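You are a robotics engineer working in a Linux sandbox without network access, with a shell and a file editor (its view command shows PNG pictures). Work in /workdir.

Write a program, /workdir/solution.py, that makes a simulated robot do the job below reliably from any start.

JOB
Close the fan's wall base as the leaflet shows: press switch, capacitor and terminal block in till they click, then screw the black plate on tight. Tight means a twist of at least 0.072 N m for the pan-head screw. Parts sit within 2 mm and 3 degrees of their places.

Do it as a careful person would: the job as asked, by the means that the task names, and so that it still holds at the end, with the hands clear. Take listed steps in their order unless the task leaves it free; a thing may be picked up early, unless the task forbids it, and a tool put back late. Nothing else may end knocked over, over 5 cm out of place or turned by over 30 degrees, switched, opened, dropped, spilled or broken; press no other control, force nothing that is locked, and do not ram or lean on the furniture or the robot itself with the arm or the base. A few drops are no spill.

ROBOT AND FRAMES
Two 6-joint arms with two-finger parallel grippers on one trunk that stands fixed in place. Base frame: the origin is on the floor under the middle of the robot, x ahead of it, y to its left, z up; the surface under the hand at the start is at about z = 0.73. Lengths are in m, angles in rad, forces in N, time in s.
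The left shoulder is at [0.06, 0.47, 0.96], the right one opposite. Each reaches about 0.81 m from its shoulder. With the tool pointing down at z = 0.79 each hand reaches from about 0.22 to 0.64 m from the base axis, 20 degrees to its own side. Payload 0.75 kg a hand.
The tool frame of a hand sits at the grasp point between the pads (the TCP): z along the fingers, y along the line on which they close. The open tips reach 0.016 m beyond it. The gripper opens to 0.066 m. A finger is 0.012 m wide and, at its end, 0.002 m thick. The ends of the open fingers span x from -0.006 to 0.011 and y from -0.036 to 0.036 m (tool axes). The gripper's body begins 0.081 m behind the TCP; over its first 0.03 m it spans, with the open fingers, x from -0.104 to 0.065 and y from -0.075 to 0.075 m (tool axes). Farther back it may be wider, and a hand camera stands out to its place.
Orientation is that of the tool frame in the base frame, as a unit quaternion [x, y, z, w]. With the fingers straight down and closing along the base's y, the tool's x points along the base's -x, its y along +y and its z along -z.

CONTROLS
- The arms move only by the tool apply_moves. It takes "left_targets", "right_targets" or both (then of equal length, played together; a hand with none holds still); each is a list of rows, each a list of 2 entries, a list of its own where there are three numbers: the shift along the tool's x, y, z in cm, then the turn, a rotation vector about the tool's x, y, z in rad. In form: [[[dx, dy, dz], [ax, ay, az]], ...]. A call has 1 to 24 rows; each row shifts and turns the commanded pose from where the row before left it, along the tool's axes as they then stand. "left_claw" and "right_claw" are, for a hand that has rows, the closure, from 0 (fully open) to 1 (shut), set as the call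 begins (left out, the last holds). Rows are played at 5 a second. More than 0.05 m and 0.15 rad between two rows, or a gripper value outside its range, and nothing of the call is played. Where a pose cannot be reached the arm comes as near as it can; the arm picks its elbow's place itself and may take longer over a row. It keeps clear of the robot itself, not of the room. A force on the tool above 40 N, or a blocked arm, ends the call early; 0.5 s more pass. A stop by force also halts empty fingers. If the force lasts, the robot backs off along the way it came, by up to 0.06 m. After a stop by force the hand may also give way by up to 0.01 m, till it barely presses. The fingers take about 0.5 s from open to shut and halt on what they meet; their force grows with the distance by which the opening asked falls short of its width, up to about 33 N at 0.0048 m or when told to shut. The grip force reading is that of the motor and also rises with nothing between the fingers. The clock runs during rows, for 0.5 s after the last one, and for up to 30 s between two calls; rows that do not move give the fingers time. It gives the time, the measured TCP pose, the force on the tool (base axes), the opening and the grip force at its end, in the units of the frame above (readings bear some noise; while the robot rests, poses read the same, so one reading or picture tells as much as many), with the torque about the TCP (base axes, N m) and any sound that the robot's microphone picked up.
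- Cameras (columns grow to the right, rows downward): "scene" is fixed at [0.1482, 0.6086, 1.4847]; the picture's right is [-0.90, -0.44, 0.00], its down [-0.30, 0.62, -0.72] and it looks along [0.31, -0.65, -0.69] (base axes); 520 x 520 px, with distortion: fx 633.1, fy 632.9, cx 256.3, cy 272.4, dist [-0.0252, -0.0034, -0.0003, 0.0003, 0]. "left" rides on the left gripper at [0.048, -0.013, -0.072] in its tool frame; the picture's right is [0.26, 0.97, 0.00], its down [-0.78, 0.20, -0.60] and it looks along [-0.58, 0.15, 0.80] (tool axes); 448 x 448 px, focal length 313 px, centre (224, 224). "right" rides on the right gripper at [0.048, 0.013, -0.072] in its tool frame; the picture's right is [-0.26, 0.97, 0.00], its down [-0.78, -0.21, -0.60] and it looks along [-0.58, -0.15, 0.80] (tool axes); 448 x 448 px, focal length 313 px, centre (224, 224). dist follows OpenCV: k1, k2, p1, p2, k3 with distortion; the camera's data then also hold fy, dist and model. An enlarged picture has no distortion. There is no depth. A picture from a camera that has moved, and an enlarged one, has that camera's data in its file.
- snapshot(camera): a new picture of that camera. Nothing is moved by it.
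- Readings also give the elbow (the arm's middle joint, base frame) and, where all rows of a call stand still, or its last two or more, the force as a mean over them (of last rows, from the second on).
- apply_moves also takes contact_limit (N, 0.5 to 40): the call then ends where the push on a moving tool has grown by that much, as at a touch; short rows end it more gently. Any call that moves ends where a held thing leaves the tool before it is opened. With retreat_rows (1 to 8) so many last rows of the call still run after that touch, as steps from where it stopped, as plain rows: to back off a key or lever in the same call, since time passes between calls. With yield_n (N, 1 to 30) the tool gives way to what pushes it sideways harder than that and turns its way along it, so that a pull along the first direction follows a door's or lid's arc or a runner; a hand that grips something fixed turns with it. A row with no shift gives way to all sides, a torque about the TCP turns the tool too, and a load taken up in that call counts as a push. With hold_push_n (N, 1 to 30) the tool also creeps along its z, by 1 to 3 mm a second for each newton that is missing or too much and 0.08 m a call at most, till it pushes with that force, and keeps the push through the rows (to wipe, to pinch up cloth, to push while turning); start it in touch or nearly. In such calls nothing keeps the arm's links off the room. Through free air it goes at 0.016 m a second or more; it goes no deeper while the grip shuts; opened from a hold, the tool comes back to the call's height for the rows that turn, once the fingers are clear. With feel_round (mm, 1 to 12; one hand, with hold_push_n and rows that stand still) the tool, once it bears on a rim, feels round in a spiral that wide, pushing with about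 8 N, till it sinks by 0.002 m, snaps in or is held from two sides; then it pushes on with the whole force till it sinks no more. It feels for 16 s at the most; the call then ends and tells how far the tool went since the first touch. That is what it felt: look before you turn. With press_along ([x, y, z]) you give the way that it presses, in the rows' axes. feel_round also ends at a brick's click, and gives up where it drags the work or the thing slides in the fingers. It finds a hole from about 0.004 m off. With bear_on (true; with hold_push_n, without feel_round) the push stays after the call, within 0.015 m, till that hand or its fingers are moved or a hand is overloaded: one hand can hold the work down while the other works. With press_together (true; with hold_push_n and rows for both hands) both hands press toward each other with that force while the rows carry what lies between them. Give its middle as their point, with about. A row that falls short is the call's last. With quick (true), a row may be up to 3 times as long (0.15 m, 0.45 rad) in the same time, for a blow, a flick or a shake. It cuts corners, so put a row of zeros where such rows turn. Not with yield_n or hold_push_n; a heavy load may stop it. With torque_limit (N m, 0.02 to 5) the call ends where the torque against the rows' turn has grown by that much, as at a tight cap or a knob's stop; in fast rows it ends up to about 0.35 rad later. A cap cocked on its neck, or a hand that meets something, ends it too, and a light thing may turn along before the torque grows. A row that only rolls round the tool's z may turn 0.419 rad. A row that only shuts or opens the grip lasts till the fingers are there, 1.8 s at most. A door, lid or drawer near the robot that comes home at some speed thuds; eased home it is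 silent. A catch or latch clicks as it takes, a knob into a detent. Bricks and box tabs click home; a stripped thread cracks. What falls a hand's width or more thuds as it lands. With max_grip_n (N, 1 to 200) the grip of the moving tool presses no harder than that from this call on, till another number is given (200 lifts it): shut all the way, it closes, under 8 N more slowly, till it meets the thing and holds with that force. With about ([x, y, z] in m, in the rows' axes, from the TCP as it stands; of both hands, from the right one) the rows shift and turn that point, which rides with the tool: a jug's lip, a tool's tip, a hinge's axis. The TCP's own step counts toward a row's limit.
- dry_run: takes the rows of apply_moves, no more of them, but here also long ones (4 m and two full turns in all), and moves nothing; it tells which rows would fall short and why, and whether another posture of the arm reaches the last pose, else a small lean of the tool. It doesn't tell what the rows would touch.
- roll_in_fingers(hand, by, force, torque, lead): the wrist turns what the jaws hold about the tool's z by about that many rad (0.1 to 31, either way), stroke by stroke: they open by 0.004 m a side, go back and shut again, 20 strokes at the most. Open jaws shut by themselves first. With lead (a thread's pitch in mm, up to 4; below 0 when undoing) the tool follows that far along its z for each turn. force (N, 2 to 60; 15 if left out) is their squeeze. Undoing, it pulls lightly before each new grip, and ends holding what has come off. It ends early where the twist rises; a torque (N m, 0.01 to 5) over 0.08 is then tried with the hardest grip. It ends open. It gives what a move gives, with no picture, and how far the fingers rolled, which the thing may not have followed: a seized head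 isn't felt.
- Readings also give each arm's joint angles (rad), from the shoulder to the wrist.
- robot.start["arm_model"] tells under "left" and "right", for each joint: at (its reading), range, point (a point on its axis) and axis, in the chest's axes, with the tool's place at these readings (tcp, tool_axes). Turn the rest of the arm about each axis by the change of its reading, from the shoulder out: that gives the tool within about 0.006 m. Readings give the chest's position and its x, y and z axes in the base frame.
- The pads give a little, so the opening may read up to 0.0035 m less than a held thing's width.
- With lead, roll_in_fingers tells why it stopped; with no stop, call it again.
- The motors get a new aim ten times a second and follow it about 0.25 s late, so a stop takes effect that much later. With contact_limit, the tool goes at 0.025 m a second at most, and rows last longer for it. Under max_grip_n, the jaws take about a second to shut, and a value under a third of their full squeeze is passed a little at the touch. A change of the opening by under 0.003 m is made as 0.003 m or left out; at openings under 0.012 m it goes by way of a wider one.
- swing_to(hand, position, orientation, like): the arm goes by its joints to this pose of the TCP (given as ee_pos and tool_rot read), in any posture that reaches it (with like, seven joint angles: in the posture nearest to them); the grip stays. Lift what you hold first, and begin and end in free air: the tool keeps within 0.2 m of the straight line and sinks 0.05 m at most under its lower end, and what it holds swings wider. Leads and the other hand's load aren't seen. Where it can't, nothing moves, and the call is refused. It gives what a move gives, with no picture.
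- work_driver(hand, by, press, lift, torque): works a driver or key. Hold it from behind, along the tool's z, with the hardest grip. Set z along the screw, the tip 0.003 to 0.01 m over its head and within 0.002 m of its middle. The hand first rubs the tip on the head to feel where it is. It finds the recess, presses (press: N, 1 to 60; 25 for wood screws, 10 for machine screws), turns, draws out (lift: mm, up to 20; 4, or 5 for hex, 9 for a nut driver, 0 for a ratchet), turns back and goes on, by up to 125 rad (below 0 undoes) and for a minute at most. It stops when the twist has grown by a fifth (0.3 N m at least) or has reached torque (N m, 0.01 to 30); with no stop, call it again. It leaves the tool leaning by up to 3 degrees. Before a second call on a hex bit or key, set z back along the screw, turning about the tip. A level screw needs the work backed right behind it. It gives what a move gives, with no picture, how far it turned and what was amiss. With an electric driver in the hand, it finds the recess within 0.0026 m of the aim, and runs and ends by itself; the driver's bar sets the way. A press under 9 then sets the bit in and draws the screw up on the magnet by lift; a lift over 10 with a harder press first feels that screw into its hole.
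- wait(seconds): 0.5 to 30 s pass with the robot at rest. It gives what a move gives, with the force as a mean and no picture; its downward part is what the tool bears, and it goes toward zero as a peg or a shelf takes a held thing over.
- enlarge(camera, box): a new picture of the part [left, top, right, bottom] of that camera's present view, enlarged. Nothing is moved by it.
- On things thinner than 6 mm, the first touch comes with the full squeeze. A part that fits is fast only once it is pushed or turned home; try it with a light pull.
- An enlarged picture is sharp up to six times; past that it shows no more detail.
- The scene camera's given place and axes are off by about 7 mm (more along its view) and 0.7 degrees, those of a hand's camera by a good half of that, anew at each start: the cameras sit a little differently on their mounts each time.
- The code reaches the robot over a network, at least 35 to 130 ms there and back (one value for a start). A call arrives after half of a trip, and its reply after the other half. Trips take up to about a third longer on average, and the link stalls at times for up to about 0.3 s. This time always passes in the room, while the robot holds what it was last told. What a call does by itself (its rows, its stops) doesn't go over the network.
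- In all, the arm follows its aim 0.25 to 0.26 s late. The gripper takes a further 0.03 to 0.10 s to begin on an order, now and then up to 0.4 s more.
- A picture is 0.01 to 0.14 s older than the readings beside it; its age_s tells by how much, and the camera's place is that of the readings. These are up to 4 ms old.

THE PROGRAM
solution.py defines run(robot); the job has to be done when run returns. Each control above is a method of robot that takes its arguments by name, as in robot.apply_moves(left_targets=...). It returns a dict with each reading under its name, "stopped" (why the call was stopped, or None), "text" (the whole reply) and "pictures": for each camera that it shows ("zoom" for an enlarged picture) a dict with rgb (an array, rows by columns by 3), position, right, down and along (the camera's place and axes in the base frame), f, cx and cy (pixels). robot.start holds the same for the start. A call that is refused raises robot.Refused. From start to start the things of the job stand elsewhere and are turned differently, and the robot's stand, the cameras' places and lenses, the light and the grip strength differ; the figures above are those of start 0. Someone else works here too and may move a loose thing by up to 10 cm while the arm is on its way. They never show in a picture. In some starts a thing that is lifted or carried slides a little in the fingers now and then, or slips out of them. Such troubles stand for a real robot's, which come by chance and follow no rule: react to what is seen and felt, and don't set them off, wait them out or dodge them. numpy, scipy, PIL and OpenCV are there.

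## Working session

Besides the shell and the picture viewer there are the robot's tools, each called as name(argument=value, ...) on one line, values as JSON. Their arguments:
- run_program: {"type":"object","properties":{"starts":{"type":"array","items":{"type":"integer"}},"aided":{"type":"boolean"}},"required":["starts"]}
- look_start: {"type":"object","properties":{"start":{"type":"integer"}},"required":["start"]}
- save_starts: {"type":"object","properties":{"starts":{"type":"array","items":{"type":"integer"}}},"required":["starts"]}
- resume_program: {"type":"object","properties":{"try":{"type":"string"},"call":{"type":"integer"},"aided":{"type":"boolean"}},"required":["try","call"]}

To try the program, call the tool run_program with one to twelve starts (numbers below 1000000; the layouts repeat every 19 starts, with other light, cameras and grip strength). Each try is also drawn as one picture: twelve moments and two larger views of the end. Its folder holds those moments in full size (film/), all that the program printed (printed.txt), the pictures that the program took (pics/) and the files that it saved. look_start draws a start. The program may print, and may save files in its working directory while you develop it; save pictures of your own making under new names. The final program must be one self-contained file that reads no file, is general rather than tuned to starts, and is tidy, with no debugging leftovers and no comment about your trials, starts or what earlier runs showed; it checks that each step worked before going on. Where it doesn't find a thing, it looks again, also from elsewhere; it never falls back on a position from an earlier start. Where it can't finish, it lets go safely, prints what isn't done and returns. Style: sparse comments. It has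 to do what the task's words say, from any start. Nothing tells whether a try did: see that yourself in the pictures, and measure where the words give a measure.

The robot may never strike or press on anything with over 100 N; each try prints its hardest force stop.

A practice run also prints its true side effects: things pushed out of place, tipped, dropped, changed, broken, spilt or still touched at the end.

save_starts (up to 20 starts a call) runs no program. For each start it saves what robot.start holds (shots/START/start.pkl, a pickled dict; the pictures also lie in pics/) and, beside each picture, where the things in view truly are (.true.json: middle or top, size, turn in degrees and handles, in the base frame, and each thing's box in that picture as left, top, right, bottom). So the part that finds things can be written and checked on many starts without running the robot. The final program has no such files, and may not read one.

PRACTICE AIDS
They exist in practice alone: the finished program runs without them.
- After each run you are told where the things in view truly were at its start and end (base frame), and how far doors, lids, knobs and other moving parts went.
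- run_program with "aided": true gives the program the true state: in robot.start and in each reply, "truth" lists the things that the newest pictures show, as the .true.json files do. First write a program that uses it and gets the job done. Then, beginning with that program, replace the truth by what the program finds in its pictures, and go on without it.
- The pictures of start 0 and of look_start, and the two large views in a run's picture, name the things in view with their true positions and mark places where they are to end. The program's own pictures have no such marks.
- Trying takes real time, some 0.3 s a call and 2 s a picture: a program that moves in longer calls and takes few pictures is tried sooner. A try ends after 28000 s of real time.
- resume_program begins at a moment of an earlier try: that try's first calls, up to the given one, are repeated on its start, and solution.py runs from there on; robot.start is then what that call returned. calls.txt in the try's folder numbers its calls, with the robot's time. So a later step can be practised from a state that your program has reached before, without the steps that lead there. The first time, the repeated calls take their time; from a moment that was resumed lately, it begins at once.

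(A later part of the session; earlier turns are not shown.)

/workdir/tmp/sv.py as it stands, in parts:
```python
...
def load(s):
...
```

run_program(starts=[124,125,126,127,128,129,130,131,132,133,134,135])

```text
start 124: the program ran to its end; ended at 2583 s after 1650 calls; force stops 0; side effects: none; picture: runs/072_start124/film.png
truly, at the start (base frame, m): black hanger plate middle [0.418, -0.285, 0.748], turned -176.0 degrees; rotary switch block middle [0.489, 0.169, 0.756], turned 92.0 degrees; plug-in capacitor middle [0.408, 0.112, 0.746], turned 179.0 degrees; terminal block middle [0.463, 0.119, 0.747], turned 94.0 degrees; pan-head screw middle [0.357, 0.215, 0.733], turned 144.0 degrees; pan-head screw middle [0.546, 0.346, 0.742], turned -136.0 degrees; pan-head screw middle [0.545, 0.295, 0.742], turned -147.0 degrees; pan-head screw middle [0.493, 0.248, 0.742], turned -43.0 degrees; green screwdriver middle [0.401, 0.247, 0.754], turned -90.0 degrees; open base housing middle [0.463, -0.054, 0.769], turned -90.0 degrees; cradle board middle [0.463, -0.058, 0.749], turned -90.0 degrees; wall base leaflet middle [0.704, -0.059, 0.863], turned -89.0 degrees; blue shorts middle [0.702, 0.333, 0.763], its own corners (two of the hem, then the upper outer ends) [[0.754, 0.324, 0.731], [0.749, 0.441, 0.731], [0.641, 0.456, 0.733], [0.614, 0.306, 0.733]], the middle of its top edge [0.685, 0.411, 0.731], 18% lying open
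truly, at the end (base frame, m): black hanger plate middle [0.448, -0.037, 0.796], turned -89.0 degrees; terminal block middle [0.449, -0.085, 0.771], turned 91.0 degrees; pan-head screw middle [0.403, 0.054, 0.787], turned -33.0 degrees; pan-head screw middle [0.489, 0.056, 0.787], turned 93.0 degrees; pan-head screw middle [0.429, -0.136, 0.787], turned 142.0 degrees; pan-head screw middle [0.473, -0.135, 0.787], turned -167.0 degrees; green screwdriver middle [0.379, 0.251, 0.754], turned -89.0 degrees; yellow t-shirt middle [0.679, -0.453, 0.765], its own corners (two of the hem, then the upper outer ends) [[0.76, -0.457, 0.732], [0.684, -0.476, 0.731], [0.663, -0.354, 0.731], [0.74, -0.526, 0.733]], the middle of its top edge [0.588, -0.4, 0.732], 17% lying open; blue shorts middle [0.702, 0.333, 0.763], its own corners (two of the hem, then the upper outer ends) [[0.754, 0.324, 0.731], [0.749, 0.441, 0.731], [0.641, 0.456, 0.733], [0.614, 0.306, 0.733]], the middle of its top edge [0.685, 0.411, 0.731], 18% lying open; open base housing middle [0.449, -0.048, 0.769], turned -89.0 degrees
Screw 1 held a twist of about 0.089 N m: tight
Screw 2 held a twist of about 0.103 N m: tight
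Screw 3 held a twist of about 0.112 N m: tight
Screw 4 held a twist of about 0.082 N m: tight

start 125: the program ran to its end; ended at 2786 s after 1692 calls; force stops 0; side effects: none; picture: runs/072_start125/film.png
truly, at the start (base frame, m): black hanger plate middle [0.513, -0.353, 0.748], turned -90.0 degrees; rotary switch block middle [0.568, 0.147, 0.761], turned -90.0 degrees; plug-in capacitor middle [0.575, 0.253, 0.746], turned 91.0 degrees; terminal block middle [0.583, 0.346, 0.747], turned -134.0 degrees; pan-head screw middle [0.533, 0.292, 0.743], turned -178.0 degrees; pan-head screw middle [0.536, 0.342, 0.743], turned -19.0 degrees; pan-head screw middle [0.549, 0.194, 0.743], turned 150.0 degrees; pan-head screw middle [0.625, 0.128, 0.733], turned -113.0 degrees; green screwdriver middle [0.451, 0.247, 0.754], turned -90.0 degrees; open base housing middle [0.513, -0.054, 0.769], turned -90.0 degrees; cradle board middle [0.513, -0.058, 0.749], turned -90.0 degrees; blue shorts middle [0.752, 0.333, 0.763], its own corners (two of the hem, then the upper outer ends) [[0.804, 0.324, 0.731], [0.799, 0.441, 0.731], [0.691, 0.456, 0.733], [0.664, 0.306, 0.733]], the middle of its top edge [0.735, 0.411, 0.731], 18% lying open
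truly, at the end (base frame, m): black hanger plate middle [0.501, -0.039, 0.796], turned -88.0 degrees; rotary switch block middle [0.499, 0.022, 0.763], turned -89.0 degrees; plug-in capacitor middle [0.501, -0.033, 0.772], turned 93.0 degrees; terminal block middle [0.502, -0.087, 0.771], turned 92.0 degrees; pan-head screw middle [0.482, -0.137, 0.787], turned 65.0 degrees; pan-head screw middle [0.526, -0.136, 0.787], turned 64.0 degrees; pan-head screw middle [0.455, 0.052, 0.787], turned 80.0 degrees; pan-head screw middle [0.541, 0.055, 0.787], turned 30.0 degrees; green screwdriver middle [0.43, 0.25, 0.754], turned -89.0 degrees
Screw 1 held a twist of about 0.116 N m: tight
Screw 2 held a twist of about 0.080 N m: tight
Screw 3 held a twist of about 0.077 N m: tight
Screw 4 held a twist of about 0.103 N m: tight

start 126: the program ran to its end; ended at 2777 s after 1727 calls; force stops 0; side effects: none; picture: runs/072_start126/film.png
truly, at the start (base frame, m): black hanger plate middle [0.563, -0.353, 0.748], turned -90.0 degrees; rotary switch block middle [0.599, 0.154, 0.761], turned 50.0 degrees; plug-in capacitor middle [0.651, 0.237, 0.746], turned 73.0 degrees; terminal block middle [0.553, 0.341, 0.747], turned 9.0 degrees; pan-head screw middle [0.478, 0.106, 0.742], turned -168.0 degrees; pan-head screw middle [0.661, 0.09, 0.738], turned 21.0 degrees; pan-head screw middle [0.63, 0.307, 0.742], turned -28.0 degrees; pan-head screw middle [0.53, 0.123, 0.742], turned -171.0 degrees; open base housing middle [0.563, -0.054, 0.769], turned -90.0 degrees; cradle board middle [0.563, -0.058, 0.749], turned -90.0 degrees
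truly, at the end (base frame, m): black hanger plate middle [0.548, -0.034, 0.796], turned -87.0 degrees; pan-head screw middle [0.5, 0.056, 0.787], turned 101.0 degrees; pan-head screw middle [0.574, -0.131, 0.787], turned -112.0 degrees; pan-head screw middle [0.531, -0.133, 0.787], turned 99.0 degrees; pan-head screw middle [0.586, 0.06, 0.787], turned 104.0 degrees; green screwdriver middle [0.471, 0.254, 0.754], turned -87.0 degrees
bringing the board near: the board does not slide to its place
Screw 1 held a twist of about 0.082 N m: tight
Screw 2 held a twist of about 0.106 N m: tight
Screw 3 held a twist of about 0.096 N m: tight
Screw 4 held a twist of about 0.096 N m: tight

start 127: the program ran to its end; ended at 3166 s after 2061 calls; force stops 0; side effects: none; picture: runs/072_start127/film.png
truly, at the start (base frame, m): black hanger plate middle [0.463, -0.403, 0.748], turned -90.0 degrees; rotary switch block middle [0.571, 0.106, 0.752], turned 0.0 degrees; plug-in capacitor middle [0.473, 0.27, 0.746], turned 1.0 degrees; terminal block middle [0.544, 0.249, 0.747], turned 100.0 degrees; pan-head screw middle [0.51, 0.143, 0.742], turned 51.0 degrees; pan-head screw middle [0.352, 0.129, 0.733], turned 166.0 degrees; pan-head screw middle [0.522, 0.059, 0.742], turned -127.0 degrees; pan-head screw middle [0.456, 0.069, 0.742], turned -86.0 degrees; open base housing middle [0.463, -0.104, 0.769], turned -90.0 degrees; cradle board middle [0.463, -0.108, 0.749], turned -90.0 degrees; green screwdriver middle [0.401, 0.197, 0.754], turned -90.0 degrees; wall base leaflet middle [0.699, -0.101, 0.863], turned -89.0 degrees
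truly, at the end (base frame, m): black hanger plate middle [0.458, -0.095, 0.796], turned -88.0 degrees; rotary switch block middle [0.456, -0.034, 0.763], turned 92.0 degrees; plug-in capacitor middle [0.458, -0.089, 0.772], turned 91.0 degrees; terminal block middle [0.459, -0.143, 0.771], turned -88.0 degrees; pan-head screw middle [0.439, -0.194, 0.787], turned 107.0 degrees; pan-head screw middle [0.412, -0.004, 0.787], turned 146.0 degrees; pan-head screw middle [0.498, -0.002, 0.787], turned 74.0 degrees; pan-head screw middle [0.483, -0.192, 0.787], turned 113.0 degrees; green screwdriver middle [0.386, 0.194, 0.754], turned -88.0 degrees; open base housing middle [0.458, -0.106, 0.769], turned -88.0 degrees; cradle board middle [0.457, -0.109, 0.749], turned -88.0 degrees; yellow t-shirt middle [0.679, -0.503, 0.765], its own corners (two of the hem, then the upper outer ends) [[0.76, -0.508, 0.732], [0.684, -0.526, 0.731], [0.663, -0.405, 0.731], [0.74, -0.576, 0.733]], the middle of its top edge [0.587, -0.45, 0.732], 17% lying open; blue shorts middle [0.702, 0.283, 0.763], its own corners (two of the hem, then the upper outer ends) [[0.754, 0.274, 0.731], [0.749, 0.391, 0.731], [0.641, 0.405, 0.733], [0.614, 0.256, 0.733]], the middle of its top edge [0.686, 0.361, 0.731], 18% lying open
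pressing in the terminal block: the terminal block does not click home
Screw 1 held a twist of about 0.079 N m: tight
Screw 2 held a twist of about 0.077 N m: tight
Screw 3 held a twist of about 0.119 N m: tight
Screw 4 held a twist of about 0.102 N m: tight

start 128: the program ran to its end; ended at 2839 s after 1697 calls; force stops 0; side effects: none; picture: runs/072_start128/film.png
truly, at the start (base frame, m): black hanger plate middle [0.463, -0.403, 0.748], turned -90.0 degrees; rotary switch block middle [0.522, 0.166, 0.756], turned 141.0 degrees; plug-in capacitor middle [0.572, 0.205, 0.741], turned -81.0 degrees; terminal block middle [0.476, 0.262, 0.747], turned 175.0 degrees; pan-head screw middle [0.554, 0.044, 0.742], turned 47.0 degrees; pan-head screw middle [0.569, 0.141, 0.733], turned 22.0 degrees; pan-head screw middle [0.567, 0.096, 0.733], turned -85.0 degrees; pan-head screw middle [0.532, 0.06, 0.742], turned 18.0 degrees; open base housing middle [0.463, -0.104, 0.769], turned -90.0 degrees; cradle board middle [0.463, -0.108, 0.749], turned -90.0 degrees; green screwdriver middle [0.401, 0.197, 0.754], turned -90.0 degrees; wall base leaflet middle [0.705, -0.164, 0.863], turned -96.0 degrees
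truly, at the end (base frame, m): black hanger plate middle [0.445, -0.084, 0.796], turned -88.0 degrees; rotary switch block middle [0.443, -0.024, 0.763], turned 92.0 degrees; plug-in capacitor middle [0.444, -0.079, 0.772], turned 91.0 degrees; terminal block middle [0.446, -0.133, 0.771], turned 91.0 degrees; pan-head screw middle [0.47, -0.182, 0.787], turned 49.0 degrees; pan-head screw middle [0.426, -0.183, 0.787], turned 165.0 degrees; pan-head screw middle [0.485, 0.009, 0.787], turned 87.0 degrees; pan-head screw middle [0.399, 0.006, 0.787], turned 89.0 degrees; green screwdriver middle [0.372, 0.203, 0.754], turned -88.0 degrees; open base housing middle [0.445, -0.095, 0.769], turned -88.0 degrees; yellow t-shirt middle [0.679, -0.503, 0.765], its own corners (two of the hem, then the upper outer ends) [[0.76, -0.508, 0.732], [0.684, -0.526, 0.731], [0.663, -0.405, 0.731], [0.74, -0.576, 0.733]], the middle of its top edge [0.587, -0.45, 0.732], 17% lying open; cradle board middle [0.444, -0.1, 0.749], turned -88.0 degrees; blue shorts middle [0.702, 0.283, 0.763], its own corners (two of the hem, then the upper outer ends) [[0.754, 0.274, 0.731], [0.749, 0.391, 0.731], [0.641, 0.405, 0.733], [0.614, 0.256, 0.733]], the middle of its top edge [0.686, 0.361, 0.731], 18% lying open
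Screw 1 held a twist of about 0.086 N m: tight
Screw 2 held a twist of about 0.090 N m: tight
Screw 3 held a twist of about 0.081 N m: tight
Screw 4 held a twist of about 0.080 N m: tight

start 129: the program ran to its end; ended at 3096 s after 2005 calls; force stops 0; side effects: none; picture: runs/072_start129/film.png
truly, at the start (base frame, m): black hanger plate middle [0.463, -0.453, 0.748], turned -90.0 degrees; rotary switch block middle [0.531, 0.088, 0.756], turned -122.0 degrees; plug-in capacitor middle [0.554, 0.131, 0.746], turned 28.0 degrees; terminal block middle [0.483, 0.185, 0.747], turned -83.0 degrees; pan-head screw middle [0.509, 0.246, 0.743], turned -5.0 degrees; pan-head screw middle [0.396, 0.014, 0.743], turned 83.0 degrees; pan-head screw middle [0.58, 0.195, 0.733], turned 110.0 degrees; pan-head screw middle [0.459, 0.025, 0.743], turned -52.0 degrees; green screwdriver middle [0.401, 0.147, 0.754], turned -90.0 degrees; open base housing middle [0.463, -0.154, 0.769], turned -90.0 degrees; cradle board middle [0.463, -0.158, 0.749], turned -90.0 degrees; blue shorts middle [0.702, 0.233, 0.763], its own corners (two of the hem, then the upper outer ends) [[0.754, 0.224, 0.731], [0.749, 0.341, 0.731], [0.641, 0.356, 0.733], [0.614, 0.206, 0.733]], the middle of its top edge [0.685, 0.311, 0.731], 18% lying open
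truly, at the end (base frame, m): black hanger plate middle [0.462, -0.147, 0.796], turned -89.0 degrees; rotary switch block middle [0.461, -0.087, 0.763], turned 92.0 degrees; plug-in capacitor middle [0.462, -0.142, 0.772], turned -89.0 degrees; terminal block middle [0.463, -0.196, 0.771], turned 90.0 degrees; pan-head screw middle [0.417, -0.057, 0.787], turned 103.0 degrees; pan-head screw middle [0.503, -0.055, 0.787], turned 95.0 degrees; green screwdriver middle [0.392, 0.142, 0.754], turned -89.0 degrees; open base housing middle [0.462, -0.158, 0.769], turned -89.0 degrees; cradle board middle [0.462, -0.16, 0.749], turned -89.0 degrees; yellow t-shirt middle [0.68, -0.553, 0.765], its own corners (two of the hem, then the upper outer ends) [[0.76, -0.557, 0.732], [0.684, -0.576, 0.731], [0.663, -0.454, 0.731], [0.74, -0.626, 0.733]], the middle of its top edge [0.588, -0.5, 0.732], 17% lying open
Screw 1 held a twist of about 0.084 N m: tight
Screw 2 held a twist of about 0.110 N m: tight
Screw 3 held a twist of about 0.110 N m: tight
Screw 4 held a twist of about 0.064 N m: not shown to be tight

start 130: the program ran to its end; ended at 3189 s after 1996 calls; force stops 0; side effects: none; picture: runs/072_start130/film.png
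truly, at the start (base frame, m): black hanger plate middle [0.472, -0.35, 0.748], turned -69.0 degrees; rotary switch block middle [0.508, 0.127, 0.756], turned -135.0 degrees; plug-in capacitor middle [0.614, 0.161, 0.744], turned -43.0 degrees; terminal block middle [0.576, 0.29, 0.747], turned -104.0 degrees; pan-head screw middle [0.543, 0.248, 0.742], turned 117.0 degrees; pan-head screw middle [0.576, 0.112, 0.742], turned 1.0 degrees; pan-head screw middle [0.553, 0.343, 0.742], turned -16.0 degrees; pan-head screw middle [0.626, 0.23, 0.733], turned 44.0 degrees; green screwdriver middle [0.451, 0.247, 0.754], turned -90.0 degrees; open base housing middle [0.513, -0.054, 0.769], turned -90.0 degrees; cradle board middle [0.513, -0.058, 0.749], turned -90.0 degrees
truly, at the end (base frame, m): black hanger plate middle [0.495, -0.035, 0.796], turned -89.0 degrees; pan-head screw middle [0.519, -0.133, 0.787], turned 72.0 degrees; pan-head screw middle [0.45, 0.056, 0.787], turned 88.0 degrees; pan-head screw middle [0.536, 0.058, 0.787], turned 65.0 degrees; pan-head screw middle [0.475, -0.134, 0.787], turned 161.0 degrees; green screwdriver middle [0.428, 0.255, 0.754], turned -89.0 degrees; yellow t-shirt middle [0.729, -0.453, 0.765], its own corners (two of the hem, then the upper outer ends) [[0.81, -0.458, 0.732], [0.734, -0.476, 0.731], [0.713, -0.355, 0.731], [0.79, -0.526, 0.733]], the middle of its top edge [0.637, -0.4, 0.732], 17% lying open
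pressing in the capacitor: the capacitor does not click home
pressing in the capacitor: the capacitor does not click home
fastening screw 2: the left hand is blocked
Screw 1 held a twist of about 0.101 N m: tight
Screw 2 held a twist of about 0.078 N m: tight
Screw 3 held a twist of about 0.119 N m: tight
Screw 4 held a twist of about 0.096 N m: tight

start 131: the program ran to its end; ended at 2618 s after 1602 calls; force stops 0; side effects: none; picture: runs/072_start131/film.png
truly, at the start (base frame, m): black hanger plate middle [0.484, -0.336, 0.748], turned -179.0 degrees; rotary switch block middle [0.568, 0.147, 0.761], turned -90.0 degrees; plug-in capacitor middle [0.597, 0.236, 0.746], turned -161.0 degrees; terminal block middle [0.571, 0.307, 0.75], turned -90.0 degrees; pan-head screw middle [0.579, 0.267, 0.743], turned -173.0 degrees; pan-head screw middle [0.401, 0.166, 0.733], turned 87.0 degrees; pan-head screw middle [0.615, 0.189, 0.733], turned -25.0 degrees; pan-head screw middle [0.543, 0.304, 0.743], turned 12.0 degrees; green screwdriver middle [0.451, 0.247, 0.754], turned -90.0 degrees; open base housing middle [0.513, -0.054, 0.769], turned -90.0 degrees; cradle board middle [0.513, -0.058, 0.749], turned -90.0 degrees
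truly, at the end (base frame, m): black hanger plate middle [0.494, -0.042, 0.796], turned -89.0 degrees; plug-in capacitor middle [0.494, -0.036, 0.772], turned 92.0 degrees; terminal block middle [0.495, -0.09, 0.771], turned 91.0 degrees; pan-head screw middle [0.519, -0.14, 0.787], turned 101.0 degrees; pan-head screw middle [0.449, 0.048, 0.787], turned 107.0 degrees; pan-head screw middle [0.535, 0.051, 0.787], turned -177.0 degrees; pan-head screw middle [0.475, -0.141, 0.787], turned 89.0 degrees; green screwdriver middle [0.424, 0.247, 0.754], turned -89.0 degrees; yellow t-shirt middle [0.729, -0.453, 0.765], its own corners (two of the hem, then the upper outer ends) [[0.81, -0.457, 0.732], [0.734, -0.476, 0.731], [0.713, -0.354, 0.731], [0.79, -0.526, 0.733]], the middle of its top edge [0.638, -0.4, 0.732], 17% lying open
Screw 1 held a twist of about 0.103 N m: tight
Screw 2 held a twist of about 0.086 N m: tight
Screw 3 held a twist of about 0.078 N m: tight
Screw 4 held a twist of about 0.082 N m: tight

start 132: the program ran to its end; ended at 2906 s after 1774 calls; force stops 1, the hardest at 40 N; side effects: none; picture: runs/072_start132/film.png
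truly, at the start (base frame, m): black hanger plate middle [0.421, -0.428, 0.748], turned 154.0 degrees; rotary switch block middle [0.49, 0.021, 0.756], turned 122.0 degrees; plug-in capacitor middle [0.495, 0.15, 0.746], turned -139.0 degrees; terminal block middle [0.572, 0.13, 0.742], turned 86.0 degrees; pan-head screw middle [0.486, 0.083, 0.742], turned 2.0 degrees; pan-head screw middle [0.484, 0.221, 0.742], turned 0.0 degrees; pan-head screw middle [0.565, 0.036, 0.738], turned -17.0 degrees; pan-head screw middle [0.551, -0.012, 0.742], turned 107.0 degrees; green screwdriver middle [0.401, 0.147, 0.754], turned -90.0 degrees; open base housing middle [0.463, -0.154, 0.769], turned -90.0 degrees; cradle board middle [0.463, -0.158, 0.749], turned -90.0 degrees; wall base leaflet middle [0.689, -0.147, 0.863], turned -90.0 degrees
truly, at the end (base frame, m): black hanger plate middle [0.456, -0.141, 0.796], turned -89.0 degrees; plug-in capacitor middle [0.456, -0.135, 0.772], turned -88.0 degrees; terminal block middle [0.456, -0.189, 0.771], turned 90.0 degrees; pan-head screw middle [0.498, -0.049, 0.787], turned 74.0 degrees; pan-head screw middle [0.435, -0.239, 0.787], turned 147.0 degrees; pan-head screw middle [0.412, -0.049, 0.787], turned -63.0 degrees; pan-head screw middle [0.479, -0.239, 0.787], turned 70.0 degrees; green screwdriver middle [0.391, 0.149, 0.754], turned -90.0 degrees; open base housing middle [0.456, -0.152, 0.769], turned -90.0 degrees; cradle board middle [0.455, -0.155, 0.749], turned -90.0 degrees; yellow t-shirt middle [0.679, -0.553, 0.765], its own corners (two of the hem, then the upper outer ends) [[0.76, -0.558, 0.732], [0.684, -0.576, 0.731], [0.663, -0.455, 0.731], [0.74, -0.626, 0.733]], the middle of its top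 edge [0.587, -0.5, 0.732], 17% lying open
bringing the board near: a move was stopped: stopped in row 4 (right hand): the force on the tool passed its limit at 40 N (the readings are from after the stop); the commanded pose is now the measured one
Screw 1 held a twist of about 0.105 N m: tight
Screw 2 held a twist of about 0.079 N m: tight
Screw 3 held a twist of about 0.083 N m: tight
Screw 4 held a twist of about 0.095 N m: tight

start 133: the program ran to its end; ended at 3278 s after 2054 calls; force stops 0; side effects: none; picture: runs/072_start133/film.png
truly, at the start (base frame, m): black hanger plate middle [0.481, -0.304, 0.748], turned 176.0 degrees; rotary switch block middle [0.593, 0.128, 0.756], turned -18.0 degrees; plug-in capacitor middle [0.463, 0.116, 0.746], turned -152.0 degrees; terminal block middle [0.591, 0.313, 0.747], turned -136.0 degrees; pan-head screw middle [0.542, 0.237, 0.743], turned -41.0 degrees; pan-head screw middle [0.523, 0.325, 0.743], turned -135.0 degrees; pan-head screw middle [0.412, 0.254, 0.733], turned -167.0 degrees; pan-head screw middle [0.6, 0.2, 0.743], turned 2.0 degrees; green screwdriver middle [0.451, 0.247, 0.754], turned -90.0 degrees; open base housing middle [0.513, -0.054, 0.769], turned -90.0 degrees; cradle board middle [0.513, -0.058, 0.749], turned -90.0 degrees; blue shorts middle [0.752, 0.333, 0.763], its own corners (two of the hem, then the upper outer ends) [[0.804, 0.324, 0.731], [0.799, 0.441, 0.731], [0.691, 0.455, 0.733], [0.664, 0.306, 0.733]], the middle of its top edge [0.736, 0.411, 0.731], 18% lying open
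truly, at the end (base frame, m): black hanger plate middle [0.493, -0.033, 0.796], turned -89.0 degrees; rotary switch block middle [0.492, 0.027, 0.763], turned 90.0 degrees; plug-in capacitor middle [0.493, -0.027, 0.772], turned 90.0 degrees; terminal block middle [0.494, -0.081, 0.771], turned -89.0 degrees; pan-head screw middle [0.534, 0.059, 0.787], turned 73.0 degrees; pan-head screw middle [0.473, -0.132, 0.787], turned 93.0 degrees; pan-head screw middle [0.448, 0.058, 0.787], turned -45.0 degrees; pan-head screw middle [0.517, -0.131, 0.787], turned 102.0 degrees; green screwdriver middle [0.425, 0.254, 0.754], turned -89.0 degrees; yellow t-shirt middle [0.729, -0.453, 0.765], its own corners (two of the hem, then the upper outer ends) [[0.81, -0.458, 0.732], [0.734, -0.476, 0.731], [0.713, -0.355, 0.731], [0.79, -0.526, 0.733]], the middle of its top edge [0.637, -0.4, 0.732], 17% lying open
Screw 1 held a twist of about 0.153 N m: tight
Screw 2 held a twist of about 0.081 N m: tight
Screw 3 held a twist of about 0.079 N m: tight
Screw 4 held a twist of about 0.097 N m: tight

start 134: the program ran to its end; ended at 2699 s after 1672 calls; force stops 0; side effects: none; picture: runs/072_start134/film.png
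truly, at the start (base frame, m): black hanger plate middle [0.4, -0.345, 0.748], turned 130.0 degrees; rotary switch block middle [0.531, 0.114, 0.756], turned 178.0 degrees; plug-in capacitor middle [0.477, 0.317, 0.746], turned 98.0 degrees; terminal block middle [0.358, 0.087, 0.744], turned -63.0 degrees; pan-head screw middle [0.565, 0.212, 0.738], turned 8.0 degrees; pan-head screw middle [0.485, 0.145, 0.742], turned 144.0 degrees; pan-head screw middle [0.494, 0.258, 0.742], turned 90.0 degrees; green screwdriver middle [0.401, 0.247, 0.754], turned -90.0 degrees; open base housing middle [0.463, -0.054, 0.769], turned -90.0 degrees; blue shorts middle [0.702, 0.333, 0.763], its own corners (two of the hem, then the upper outer ends) [[0.754, 0.324, 0.731], [0.749, 0.441, 0.731], [0.641, 0.455, 0.733], [0.614, 0.306, 0.733]], the middle of its top edge [0.686, 0.411, 0.731], 18% lying open; cradle board middle [0.463, -0.058, 0.749], turned -90.0 degrees
truly, at the end (base frame, m): black hanger plate middle [0.444, -0.036, 0.796], turned -88.0 degrees; rotary switch block middle [0.442, 0.025, 0.763], turned 91.0 degrees; plug-in capacitor middle [0.444, -0.03, 0.772], turned 92.0 degrees; terminal block middle [0.446, -0.084, 0.771], turned 91.0 degrees; pan-head screw middle [0.425, -0.134, 0.787], turned 159.0 degrees; pan-head screw middle [0.484, 0.058, 0.787], turned 88.0 degrees; pan-head screw middle [0.398, 0.055, 0.787], turned 88.0 degrees; pan-head screw middle [0.469, -0.133, 0.787], turned 99.0 degrees; green screwdriver middle [0.372, 0.253, 0.754], turned -88.0 degrees; yellow t-shirt middle [0.679, -0.453, 0.765], its own corners (two of the hem, then the upper outer ends) [[0.76, -0.458, 0.732], [0.684, -0.476, 0.731], [0.663, -0.355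, 0.731], [0.74, -0.526, 0.733]], the middle of its top edge [0.587, -0.4, 0.732], 17% lying open; blue shorts middle [0.702, 0.333, 0.763], its own corners (two of the hem, then the upper outer ends) [[0.754, 0.324, 0.731], [0.749, 0.441, 0.731], [0.641, 0.455, 0.733], [0.614, 0.306, 0.733]], the middle of its top edge [0.686, 0.411, 0.731], 18% lying open; open base housing middle [0.445, -0.047, 0.769], turned -88.0 degrees
Screw 1 held a twist of about 0.105 N m: tight
Screw 2 held a twist of about 0.084 N m: tight
Screw 3 held a twist of about 0.112 N m: tight
Screw 4 held a twist of about 0.092 N m: tight

start 135: the program ran to its end; ended at 2599 s after 1657 calls; force stops 0; side effects: none; picture: runs/072_start135/film.png
truly, at the start (base frame, m): black hanger plate middle [0.424, -0.445, 0.748], turned -4.0 degrees; rotary switch block middle [0.61, 0.014, 0.756], turned 20.0 degrees; plug-in capacitor middle [0.571, 0.077, 0.751], turned -90.0 degrees; terminal block middle [0.544, 0.158, 0.747], turned -69.0 degrees; pan-head screw middle [0.502, 0.162, 0.742], turned -54.0 degrees; pan-head screw middle [0.537, 0.051, 0.742], turned 66.0 degrees; pan-head screw middle [0.562, 0.036, 0.742], turned -102.0 degrees; pan-head screw middle [0.41, 0.102, 0.737], turned 179.0 degrees; open base housing middle [0.513, -0.204, 0.769], turned -90.0 degrees; cradle board middle [0.513, -0.208, 0.749], turned -90.0 degrees; wall base leaflet middle [0.753, -0.262, 0.863], turned -97.0 degrees
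truly, at the end (base frame, m): black hanger plate middle [0.505, -0.198, 0.796], turned -90.0 degrees; pan-head screw middle [0.484, -0.296, 0.787], turned 99.0 degrees; pan-head screw middle [0.547, -0.106, 0.787], turned 124.0 degrees; pan-head screw middle [0.461, -0.106, 0.787], turned 89.0 degrees; pan-head screw middle [0.528, -0.296, 0.787], turned -26.0 degrees; open base housing middle [0.505, -0.209, 0.769], turned -89.0 degrees; cradle board middle [0.504, -0.211, 0.749], turned -89.0 degrees; green screwdriver middle [0.44, 0.094, 0.754], turned -90.0 degrees
truly, parts that move: brown spares box left lid wing turns from 90 (shut) to 0 (open) degrees: 0 at the start, 0 to 0 on the way, 0 at the end; brown spares box lid turns from 90 (shut) to 0 (open) degrees: 0 at the start, 0 to 0 on the way, 0 at the end; brown spares box lid flap turns from 90 (shut) to 0 (open) degrees: 0 at the start, 0 to 0 on the way, 0 at the end; brown spares box right lid wing turns from 90 (shut) to 0 (open) degrees: 0 at the start, 0 to 0 on the way, 0 at the end
fastening screw 2: a move was stopped: stopped in row 11 (left hand): the held thing left the tool; the commanded pose is now the measured one
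Screw 1 held a twist of about 0.096 N m: tight
Screw 2 held a twist of about 0.083 N m: tight
Screw 3 held a twist of about 0.108 N m: tight
Screw 4 held a twist of about 0.091 N m: tight
```

View /workdir/runs/072_start129/film.png

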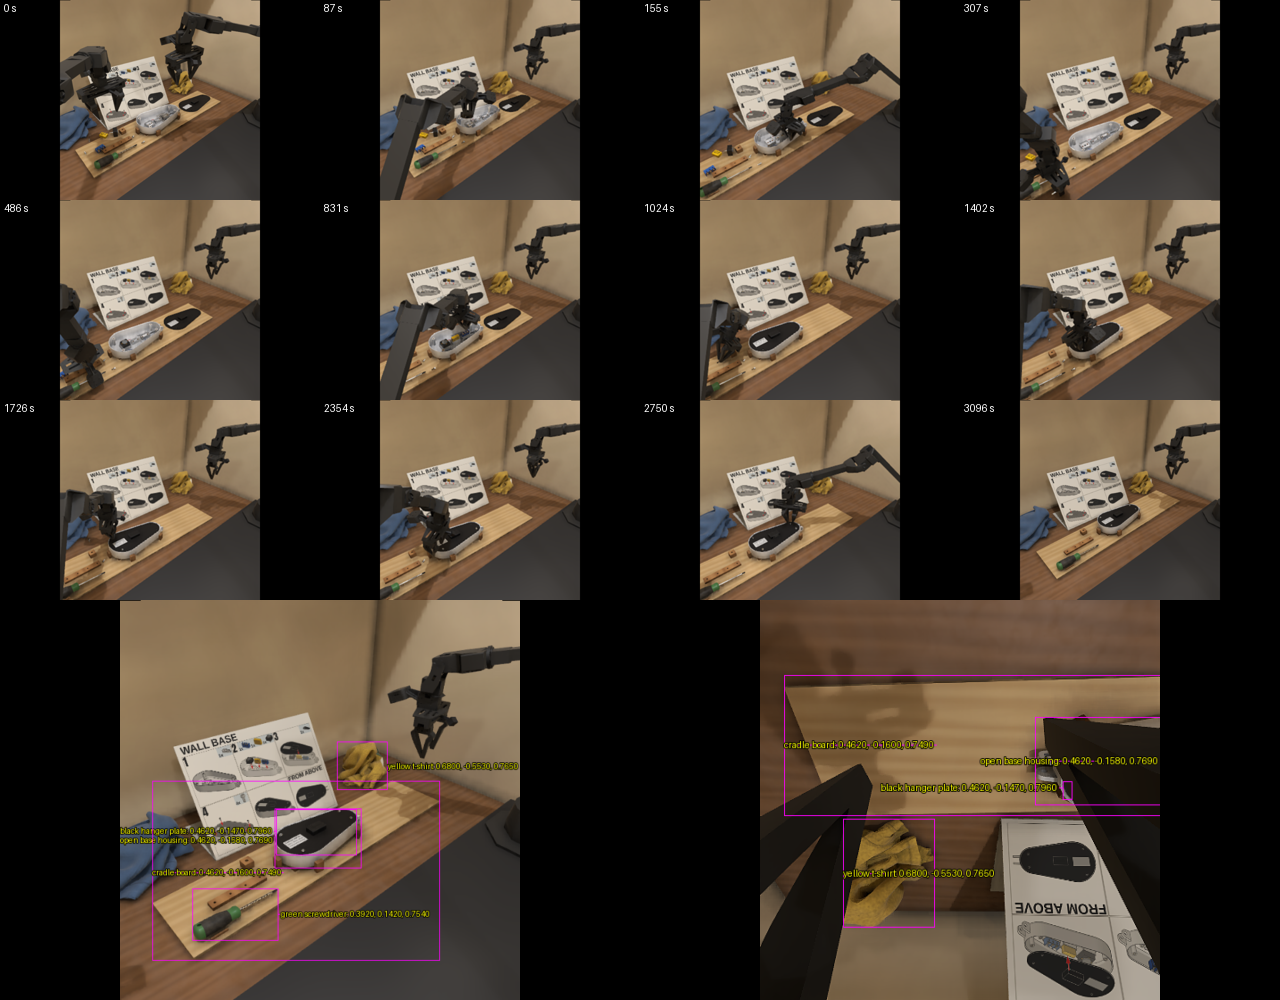

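```bash
cd /workdir; cat tmp/t80.py; head -5 runs/072_start129/calls.txt | cut -c1-300; ls runs/072_start129 runs/072_start129/film
```

```text
import json,glob,sys,re
from S import *
from multiprocessing import Pool
def one(run):
    fs=sorted(glob.glob(f'/workdir/runs/{run}/pics/*_zoom.json'),key=lambda f:int(re.search(r'/(\d+)_',f[f.rindex('/'):]).group(1)))
    groups=[]
    for f in fs:
        d=json.load(open(f)); p=np.array(d['position']); R=np.array([d['right'],d['down'],d['along']])
        ray=R.T@np.array([(224-d['cx'])/d['f'],(224-d['cy'])/d['f'],1]); x=p+ray*(0.794-p[2])/ray[2]
        n=int(f.split('/')[-1].split('_')[0]); yaw=np.degrees(np.arctan2(R[0,1],R[0,0]))
        if n>400 and norm(x-p)<.125 and d['along'][2]<-.7 and d['f']>900:
            if groups and norm(groups[-1][-1][2]-x)<.006 and abs(wrap((groups[-1][-1][3]-yaw)*DEG))<2.5*DEG: groups[-1].append((f,d,x,yaw,n))
            else: groups.append([(f,d,x,yaw,n)])
    out=[]
    for i,g in enumerate(groups):
        if len(g)<4 or (i+1<len(groups) and norm(groups[i+1][0][2]-g[-1][2])<.01): continue
        P=[]
        for f,d,x,yaw,n in g:
            R=np.array([d['right'],d['down'],d['along']]).T; u,_,vt=np.linalg.svd(R)
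            v=View(dict(d,rgb=cv2.imread(f[:-4]+'png')[...,::-1]),frame(d['position'],u@vt))
            seen,share=fit_ring(v,[frame(x-Z*HEAD_TOP)],5*MM,0.02)
            c=carry(seen,Z*HEAD_TOP); a=np.arange(360)*DEG
            pts=c+np.array([r*MM*np.c_[np.cos(a),np.sin(a),0*a] for r in np.arange(1.6,2.7,.15)])
            q=sample(blur(np.log(v.rgb.mean(2)+20),1.5),v.project(pts)); q=np.gradient(q,axis=1); P.append(q/norm(q.ravel()))
        an=[]
        for q in P:
            c=np.array([(np.roll(q,k,1)*P[-1]).sum() for k in range(-25,26)]); k=int(np.clip(c.argmax(),1,49))
            an.append(k-25+0.5*(c[k-1]-c[k+1])/(c[k-1]-2*c[k]+c[k+1]))
        out.append('%s %s n%d %s'%(run,(g[0][2][:2]*1000).round(),g[0][4],np.round(an,1)))
    return '\n'.join(out)
with Pool(4) as p: print('\n'.join(p.map(one,sys.argv[1:])))
1 1.5 s swing_to
2 3.3 s swing_to
3 8.6 s apply_moves
4 8.7 s snapshot
5 11.6 s apply_moves
runs/072_start129:
calls.txt
film
film.png
pics
printed.txt
solution.py

runs/072_start129/film:
00_0s.png
01_87s.png
02_155s.png
03_307s.png
04_486s.png
05_831s.png
06_1024s.png
07_1402s.png
08_1726s.png
09_2354s.png
10_2750s.png
11_3096s.png
```

```bash
cd /workdir/tmp && sed -i 's/Pool(4)/Pool(2)/' t80.py && timeout 550 python t80.py 072_start129 072_start133 072_start128 072_start125 072_start127 072_start131; for s in 129 133 128 125 127 131; do echo $s $(grep -o "about [0-9.]*" ../runs/072_start$s/printed.txt); done
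```

```text
072_start129 [373. 137.] n818 [-4.6 -3.9 -2.5 -1.7 -0.9  0. ]
072_start129 [462. 135.] n1078 [  1.3  19.3 -10.   -8.2  -9.4  -7.8  -4.9  -3.2  -0.5   0. ]
072_start129 [382. -59.] n1405 [ -9.2   6.8 -10.3  -7.4  -4.7  -2.   -1.2   0. ]
072_start129 [429. -68.] n1706 [ -6.1  19.1  20.4  13.2  15.2  17.1  13.9 -12.2 -12.1 -11.9 -11.5  -9.4  -8.3  -7.6  -5.3  -5.3  -3.   -3.3  -1.9  -1.8  -0.8   0. ]
072_start133 [376. 126.] n918 [-3.  -0.9 -1.7 -1.2 -1.1  0. ]
072_start133 [466. 127.] n1215 [-1.6 24.  -5.2 -6.2 -5.7 -0.9 -0.8 -0. ]
072_start133 [379. -56.] n1611 [ -7.   -7.5  -6.9  -8.9 -13.4  -8.   -7.7  -5.9   0. ]
072_start133 [422. -62.] n1891 [-30.9  -0.2   9.5 -34.5  17.5   0. ]
072_start133 [435. -56.] n1961 [18.4 16.  12.2 14.9 -2.1 23.4 19.1 -0. ]
072_start128 [382. 118.] n746 [-0.9 -5.4 -3.  -1.6 -0.8  0. ]
072_start128 [465. 112.] n1038 [-5.2 -4.8 -2.8 -2.4 -1.4  0. ]
072_start128 [385. -56.] n1329 [-7.1 -6.9 -4.4 -3.5 -2.5 -1.2  0. ]
072_start128 [427. -60.] n1548 [-15.9 -18.1  22.2 -23.9 -20.8   0. ]
072_start128 [435. -66.] n1612 [-17.9 -14.  -14.2 -11.6 -10.4  -3.2  -1.1   0. ]
072_start125 [372. 125.] n706 [-6.2 -1.2 -1.4 -0.5  0.3  0. ]
072_start125 [458. 122.] n963 [-19.5 -18.9 -15.8 -16.1 -14.8 -18.6  -3.5   0. ]
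072_start125 [378. -67.] n1255 [-15.6 -10.4  -8.8  -8.   -6.5  -5.4  -2.4  -6.9  -1.9  -1.1   0. ]
072_start125 [416. -74.] n1535 [ -7.6   0.9 -24.  -10.3  -0. ]
072_start125 [433. -86.] n1618 [ 2.9 -8.2 -7.3 -6.  -4.  -2.1 -0.8  0. ]
072_start127 [376. 123.] n905 [-12.5  -7.8  -7.1  -5.2  -5.1  -4.8  -3.1  -2.6  -2.1  -0.9  -0.6   0. ]
072_start127 [467. 115.] n1282 [ -7.7  -7.7 -22.  -20.8 -19.6 -17.1 -16.7  -7.   -5.4  -3.9  -2.3  -1.5   0. ]
072_start127 [394. -69.] n1713 [-6.4 -4.8 -3.1 -2.1 -1.2  0. ]
072_start127 [432. -73.] n2013 [-5.9 -4.8 -3.9 -2.5 -1.7  0. ]
072_start131 [373. 132.] n644 [-6.6 -5.4 -3.9 -2.7 -1.7 -0.8  0. ]
072_start131 [463. 127.] n914 [-10.1   2.8  -8.6  -9.   -6.9  -5.3  -3.7  -2.5  -1.2   0. ]
072_start131 [382. -59.] n1205 [-7.  -6.8 -5.1 -5.  -3.9 -3.  -1.7  0. ]
072_start131 [422. -64.] n1429 [-18.   17.1 -22.   14.8   0. ]
072_start131 [427. -70.] n1480 [  9.4  18.1 -10.5  -7.5  -6.   -4.3  -3.4  -2.5  -1.5  -0.8   0. ]
129 about 0.084 about 0.110 about 0.110 about 0.064
133 about 0.153 about 0.081 about 0.079 about 0.097
128 about 0.086 about 0.090 about 0.081 about 0.080
125 about 0.116 about 0.080 about 0.077 about 0.103
127 about 0.079 about 0.077 about 0.119 about 0.102
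131 about 0.103 about 0.086 about 0.078 about 0.082
```

```bash
cd /workdir && cat > tmp/t87.py <<'EOF'
import glob,json,cv2,numpy as np
tiles=[];heads=[]
for s in range(124,136):
    fs=sorted(glob.glob(f'runs/072_start{s}/pics/*.png'),key=lambda f:int(f.split('/')[-1].split('_')[0]))
    best=None
    for f in fs:
        d=json.load(open(f[:-3]+'json'))
        if not (0.9<d['position'][2]<1.15) or abs(d['position'][1]-.03)>.2 or d['along'][2]>-.6: continue
        im=cv2.imread(f); p=np.array(d['position']); R=np.array([d['right'],d['down'],d['along']])
        v=R@(np.array([.41,.03,.77])-p); u=v[:2]/v[2]*d['f']+(d['cx'],d['cy']); r=int(.1*d['f']/v[2])
        if not (60<u[0]<390 and 60<u[1]<390) or r>260: continue
        M=np.array([[160/r,0,160-u[0]*160/r],[0,160/r,160-u[1]*160/r]]); c=cv2.warpAffine(im,M,(320,320),flags=cv2.INTER_CUBIC)
        h=cv2.cvtColor(c,cv2.COLOR_BGR2HSV)
        blue=((h[...,0]>98)&(h[...,0]<125)&(h[...,1]>120)&(h[...,2]>60)).sum(); yel=((h[...,0]>18)&(h[...,0]<32)&(h[...,1]>170)&(h[...,2]>90)).sum()
        if blue>250 and yel>250: best=(c,f)
    c,f=best if best else (np.zeros((320,320,3),np.uint8),'none'); cv2.putText(c,f'{s} {f.split("/")[-1][:-4]}',(4,16),0,.55,(0,0,255),2); tiles.append(c)
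cv2.imwrite('tmp/out.png',np.vstack([np.hstack(tiles[i:i+4]) for i in (0,4,8)]))
EOF
timeout 500 python tmp/t87.py; cd tmp; python - <<'EOF'
import glob,cv2,numpy as np
fs=sorted(glob.glob('../runs/072_start129/pics/*.png'),key=lambda f:int(f.split('/')[-1].split('_')[0]))
ims=[cv2.resize(cv2.imread(f),(448,448)) for f in fs[-6:]]; print([f.split('/')[-1] for f in fs[-6:]])
cv2.imwrite('out2.png',np.vstack([np.hstack(ims[:3]),np.hstack(ims[3:])]))
EOF
```

```text
['2051_zoom.png', '2054_right.png', '2072_right.png', '2073_zoom.png', '2075_right.png', '2076_zoom.png']
```

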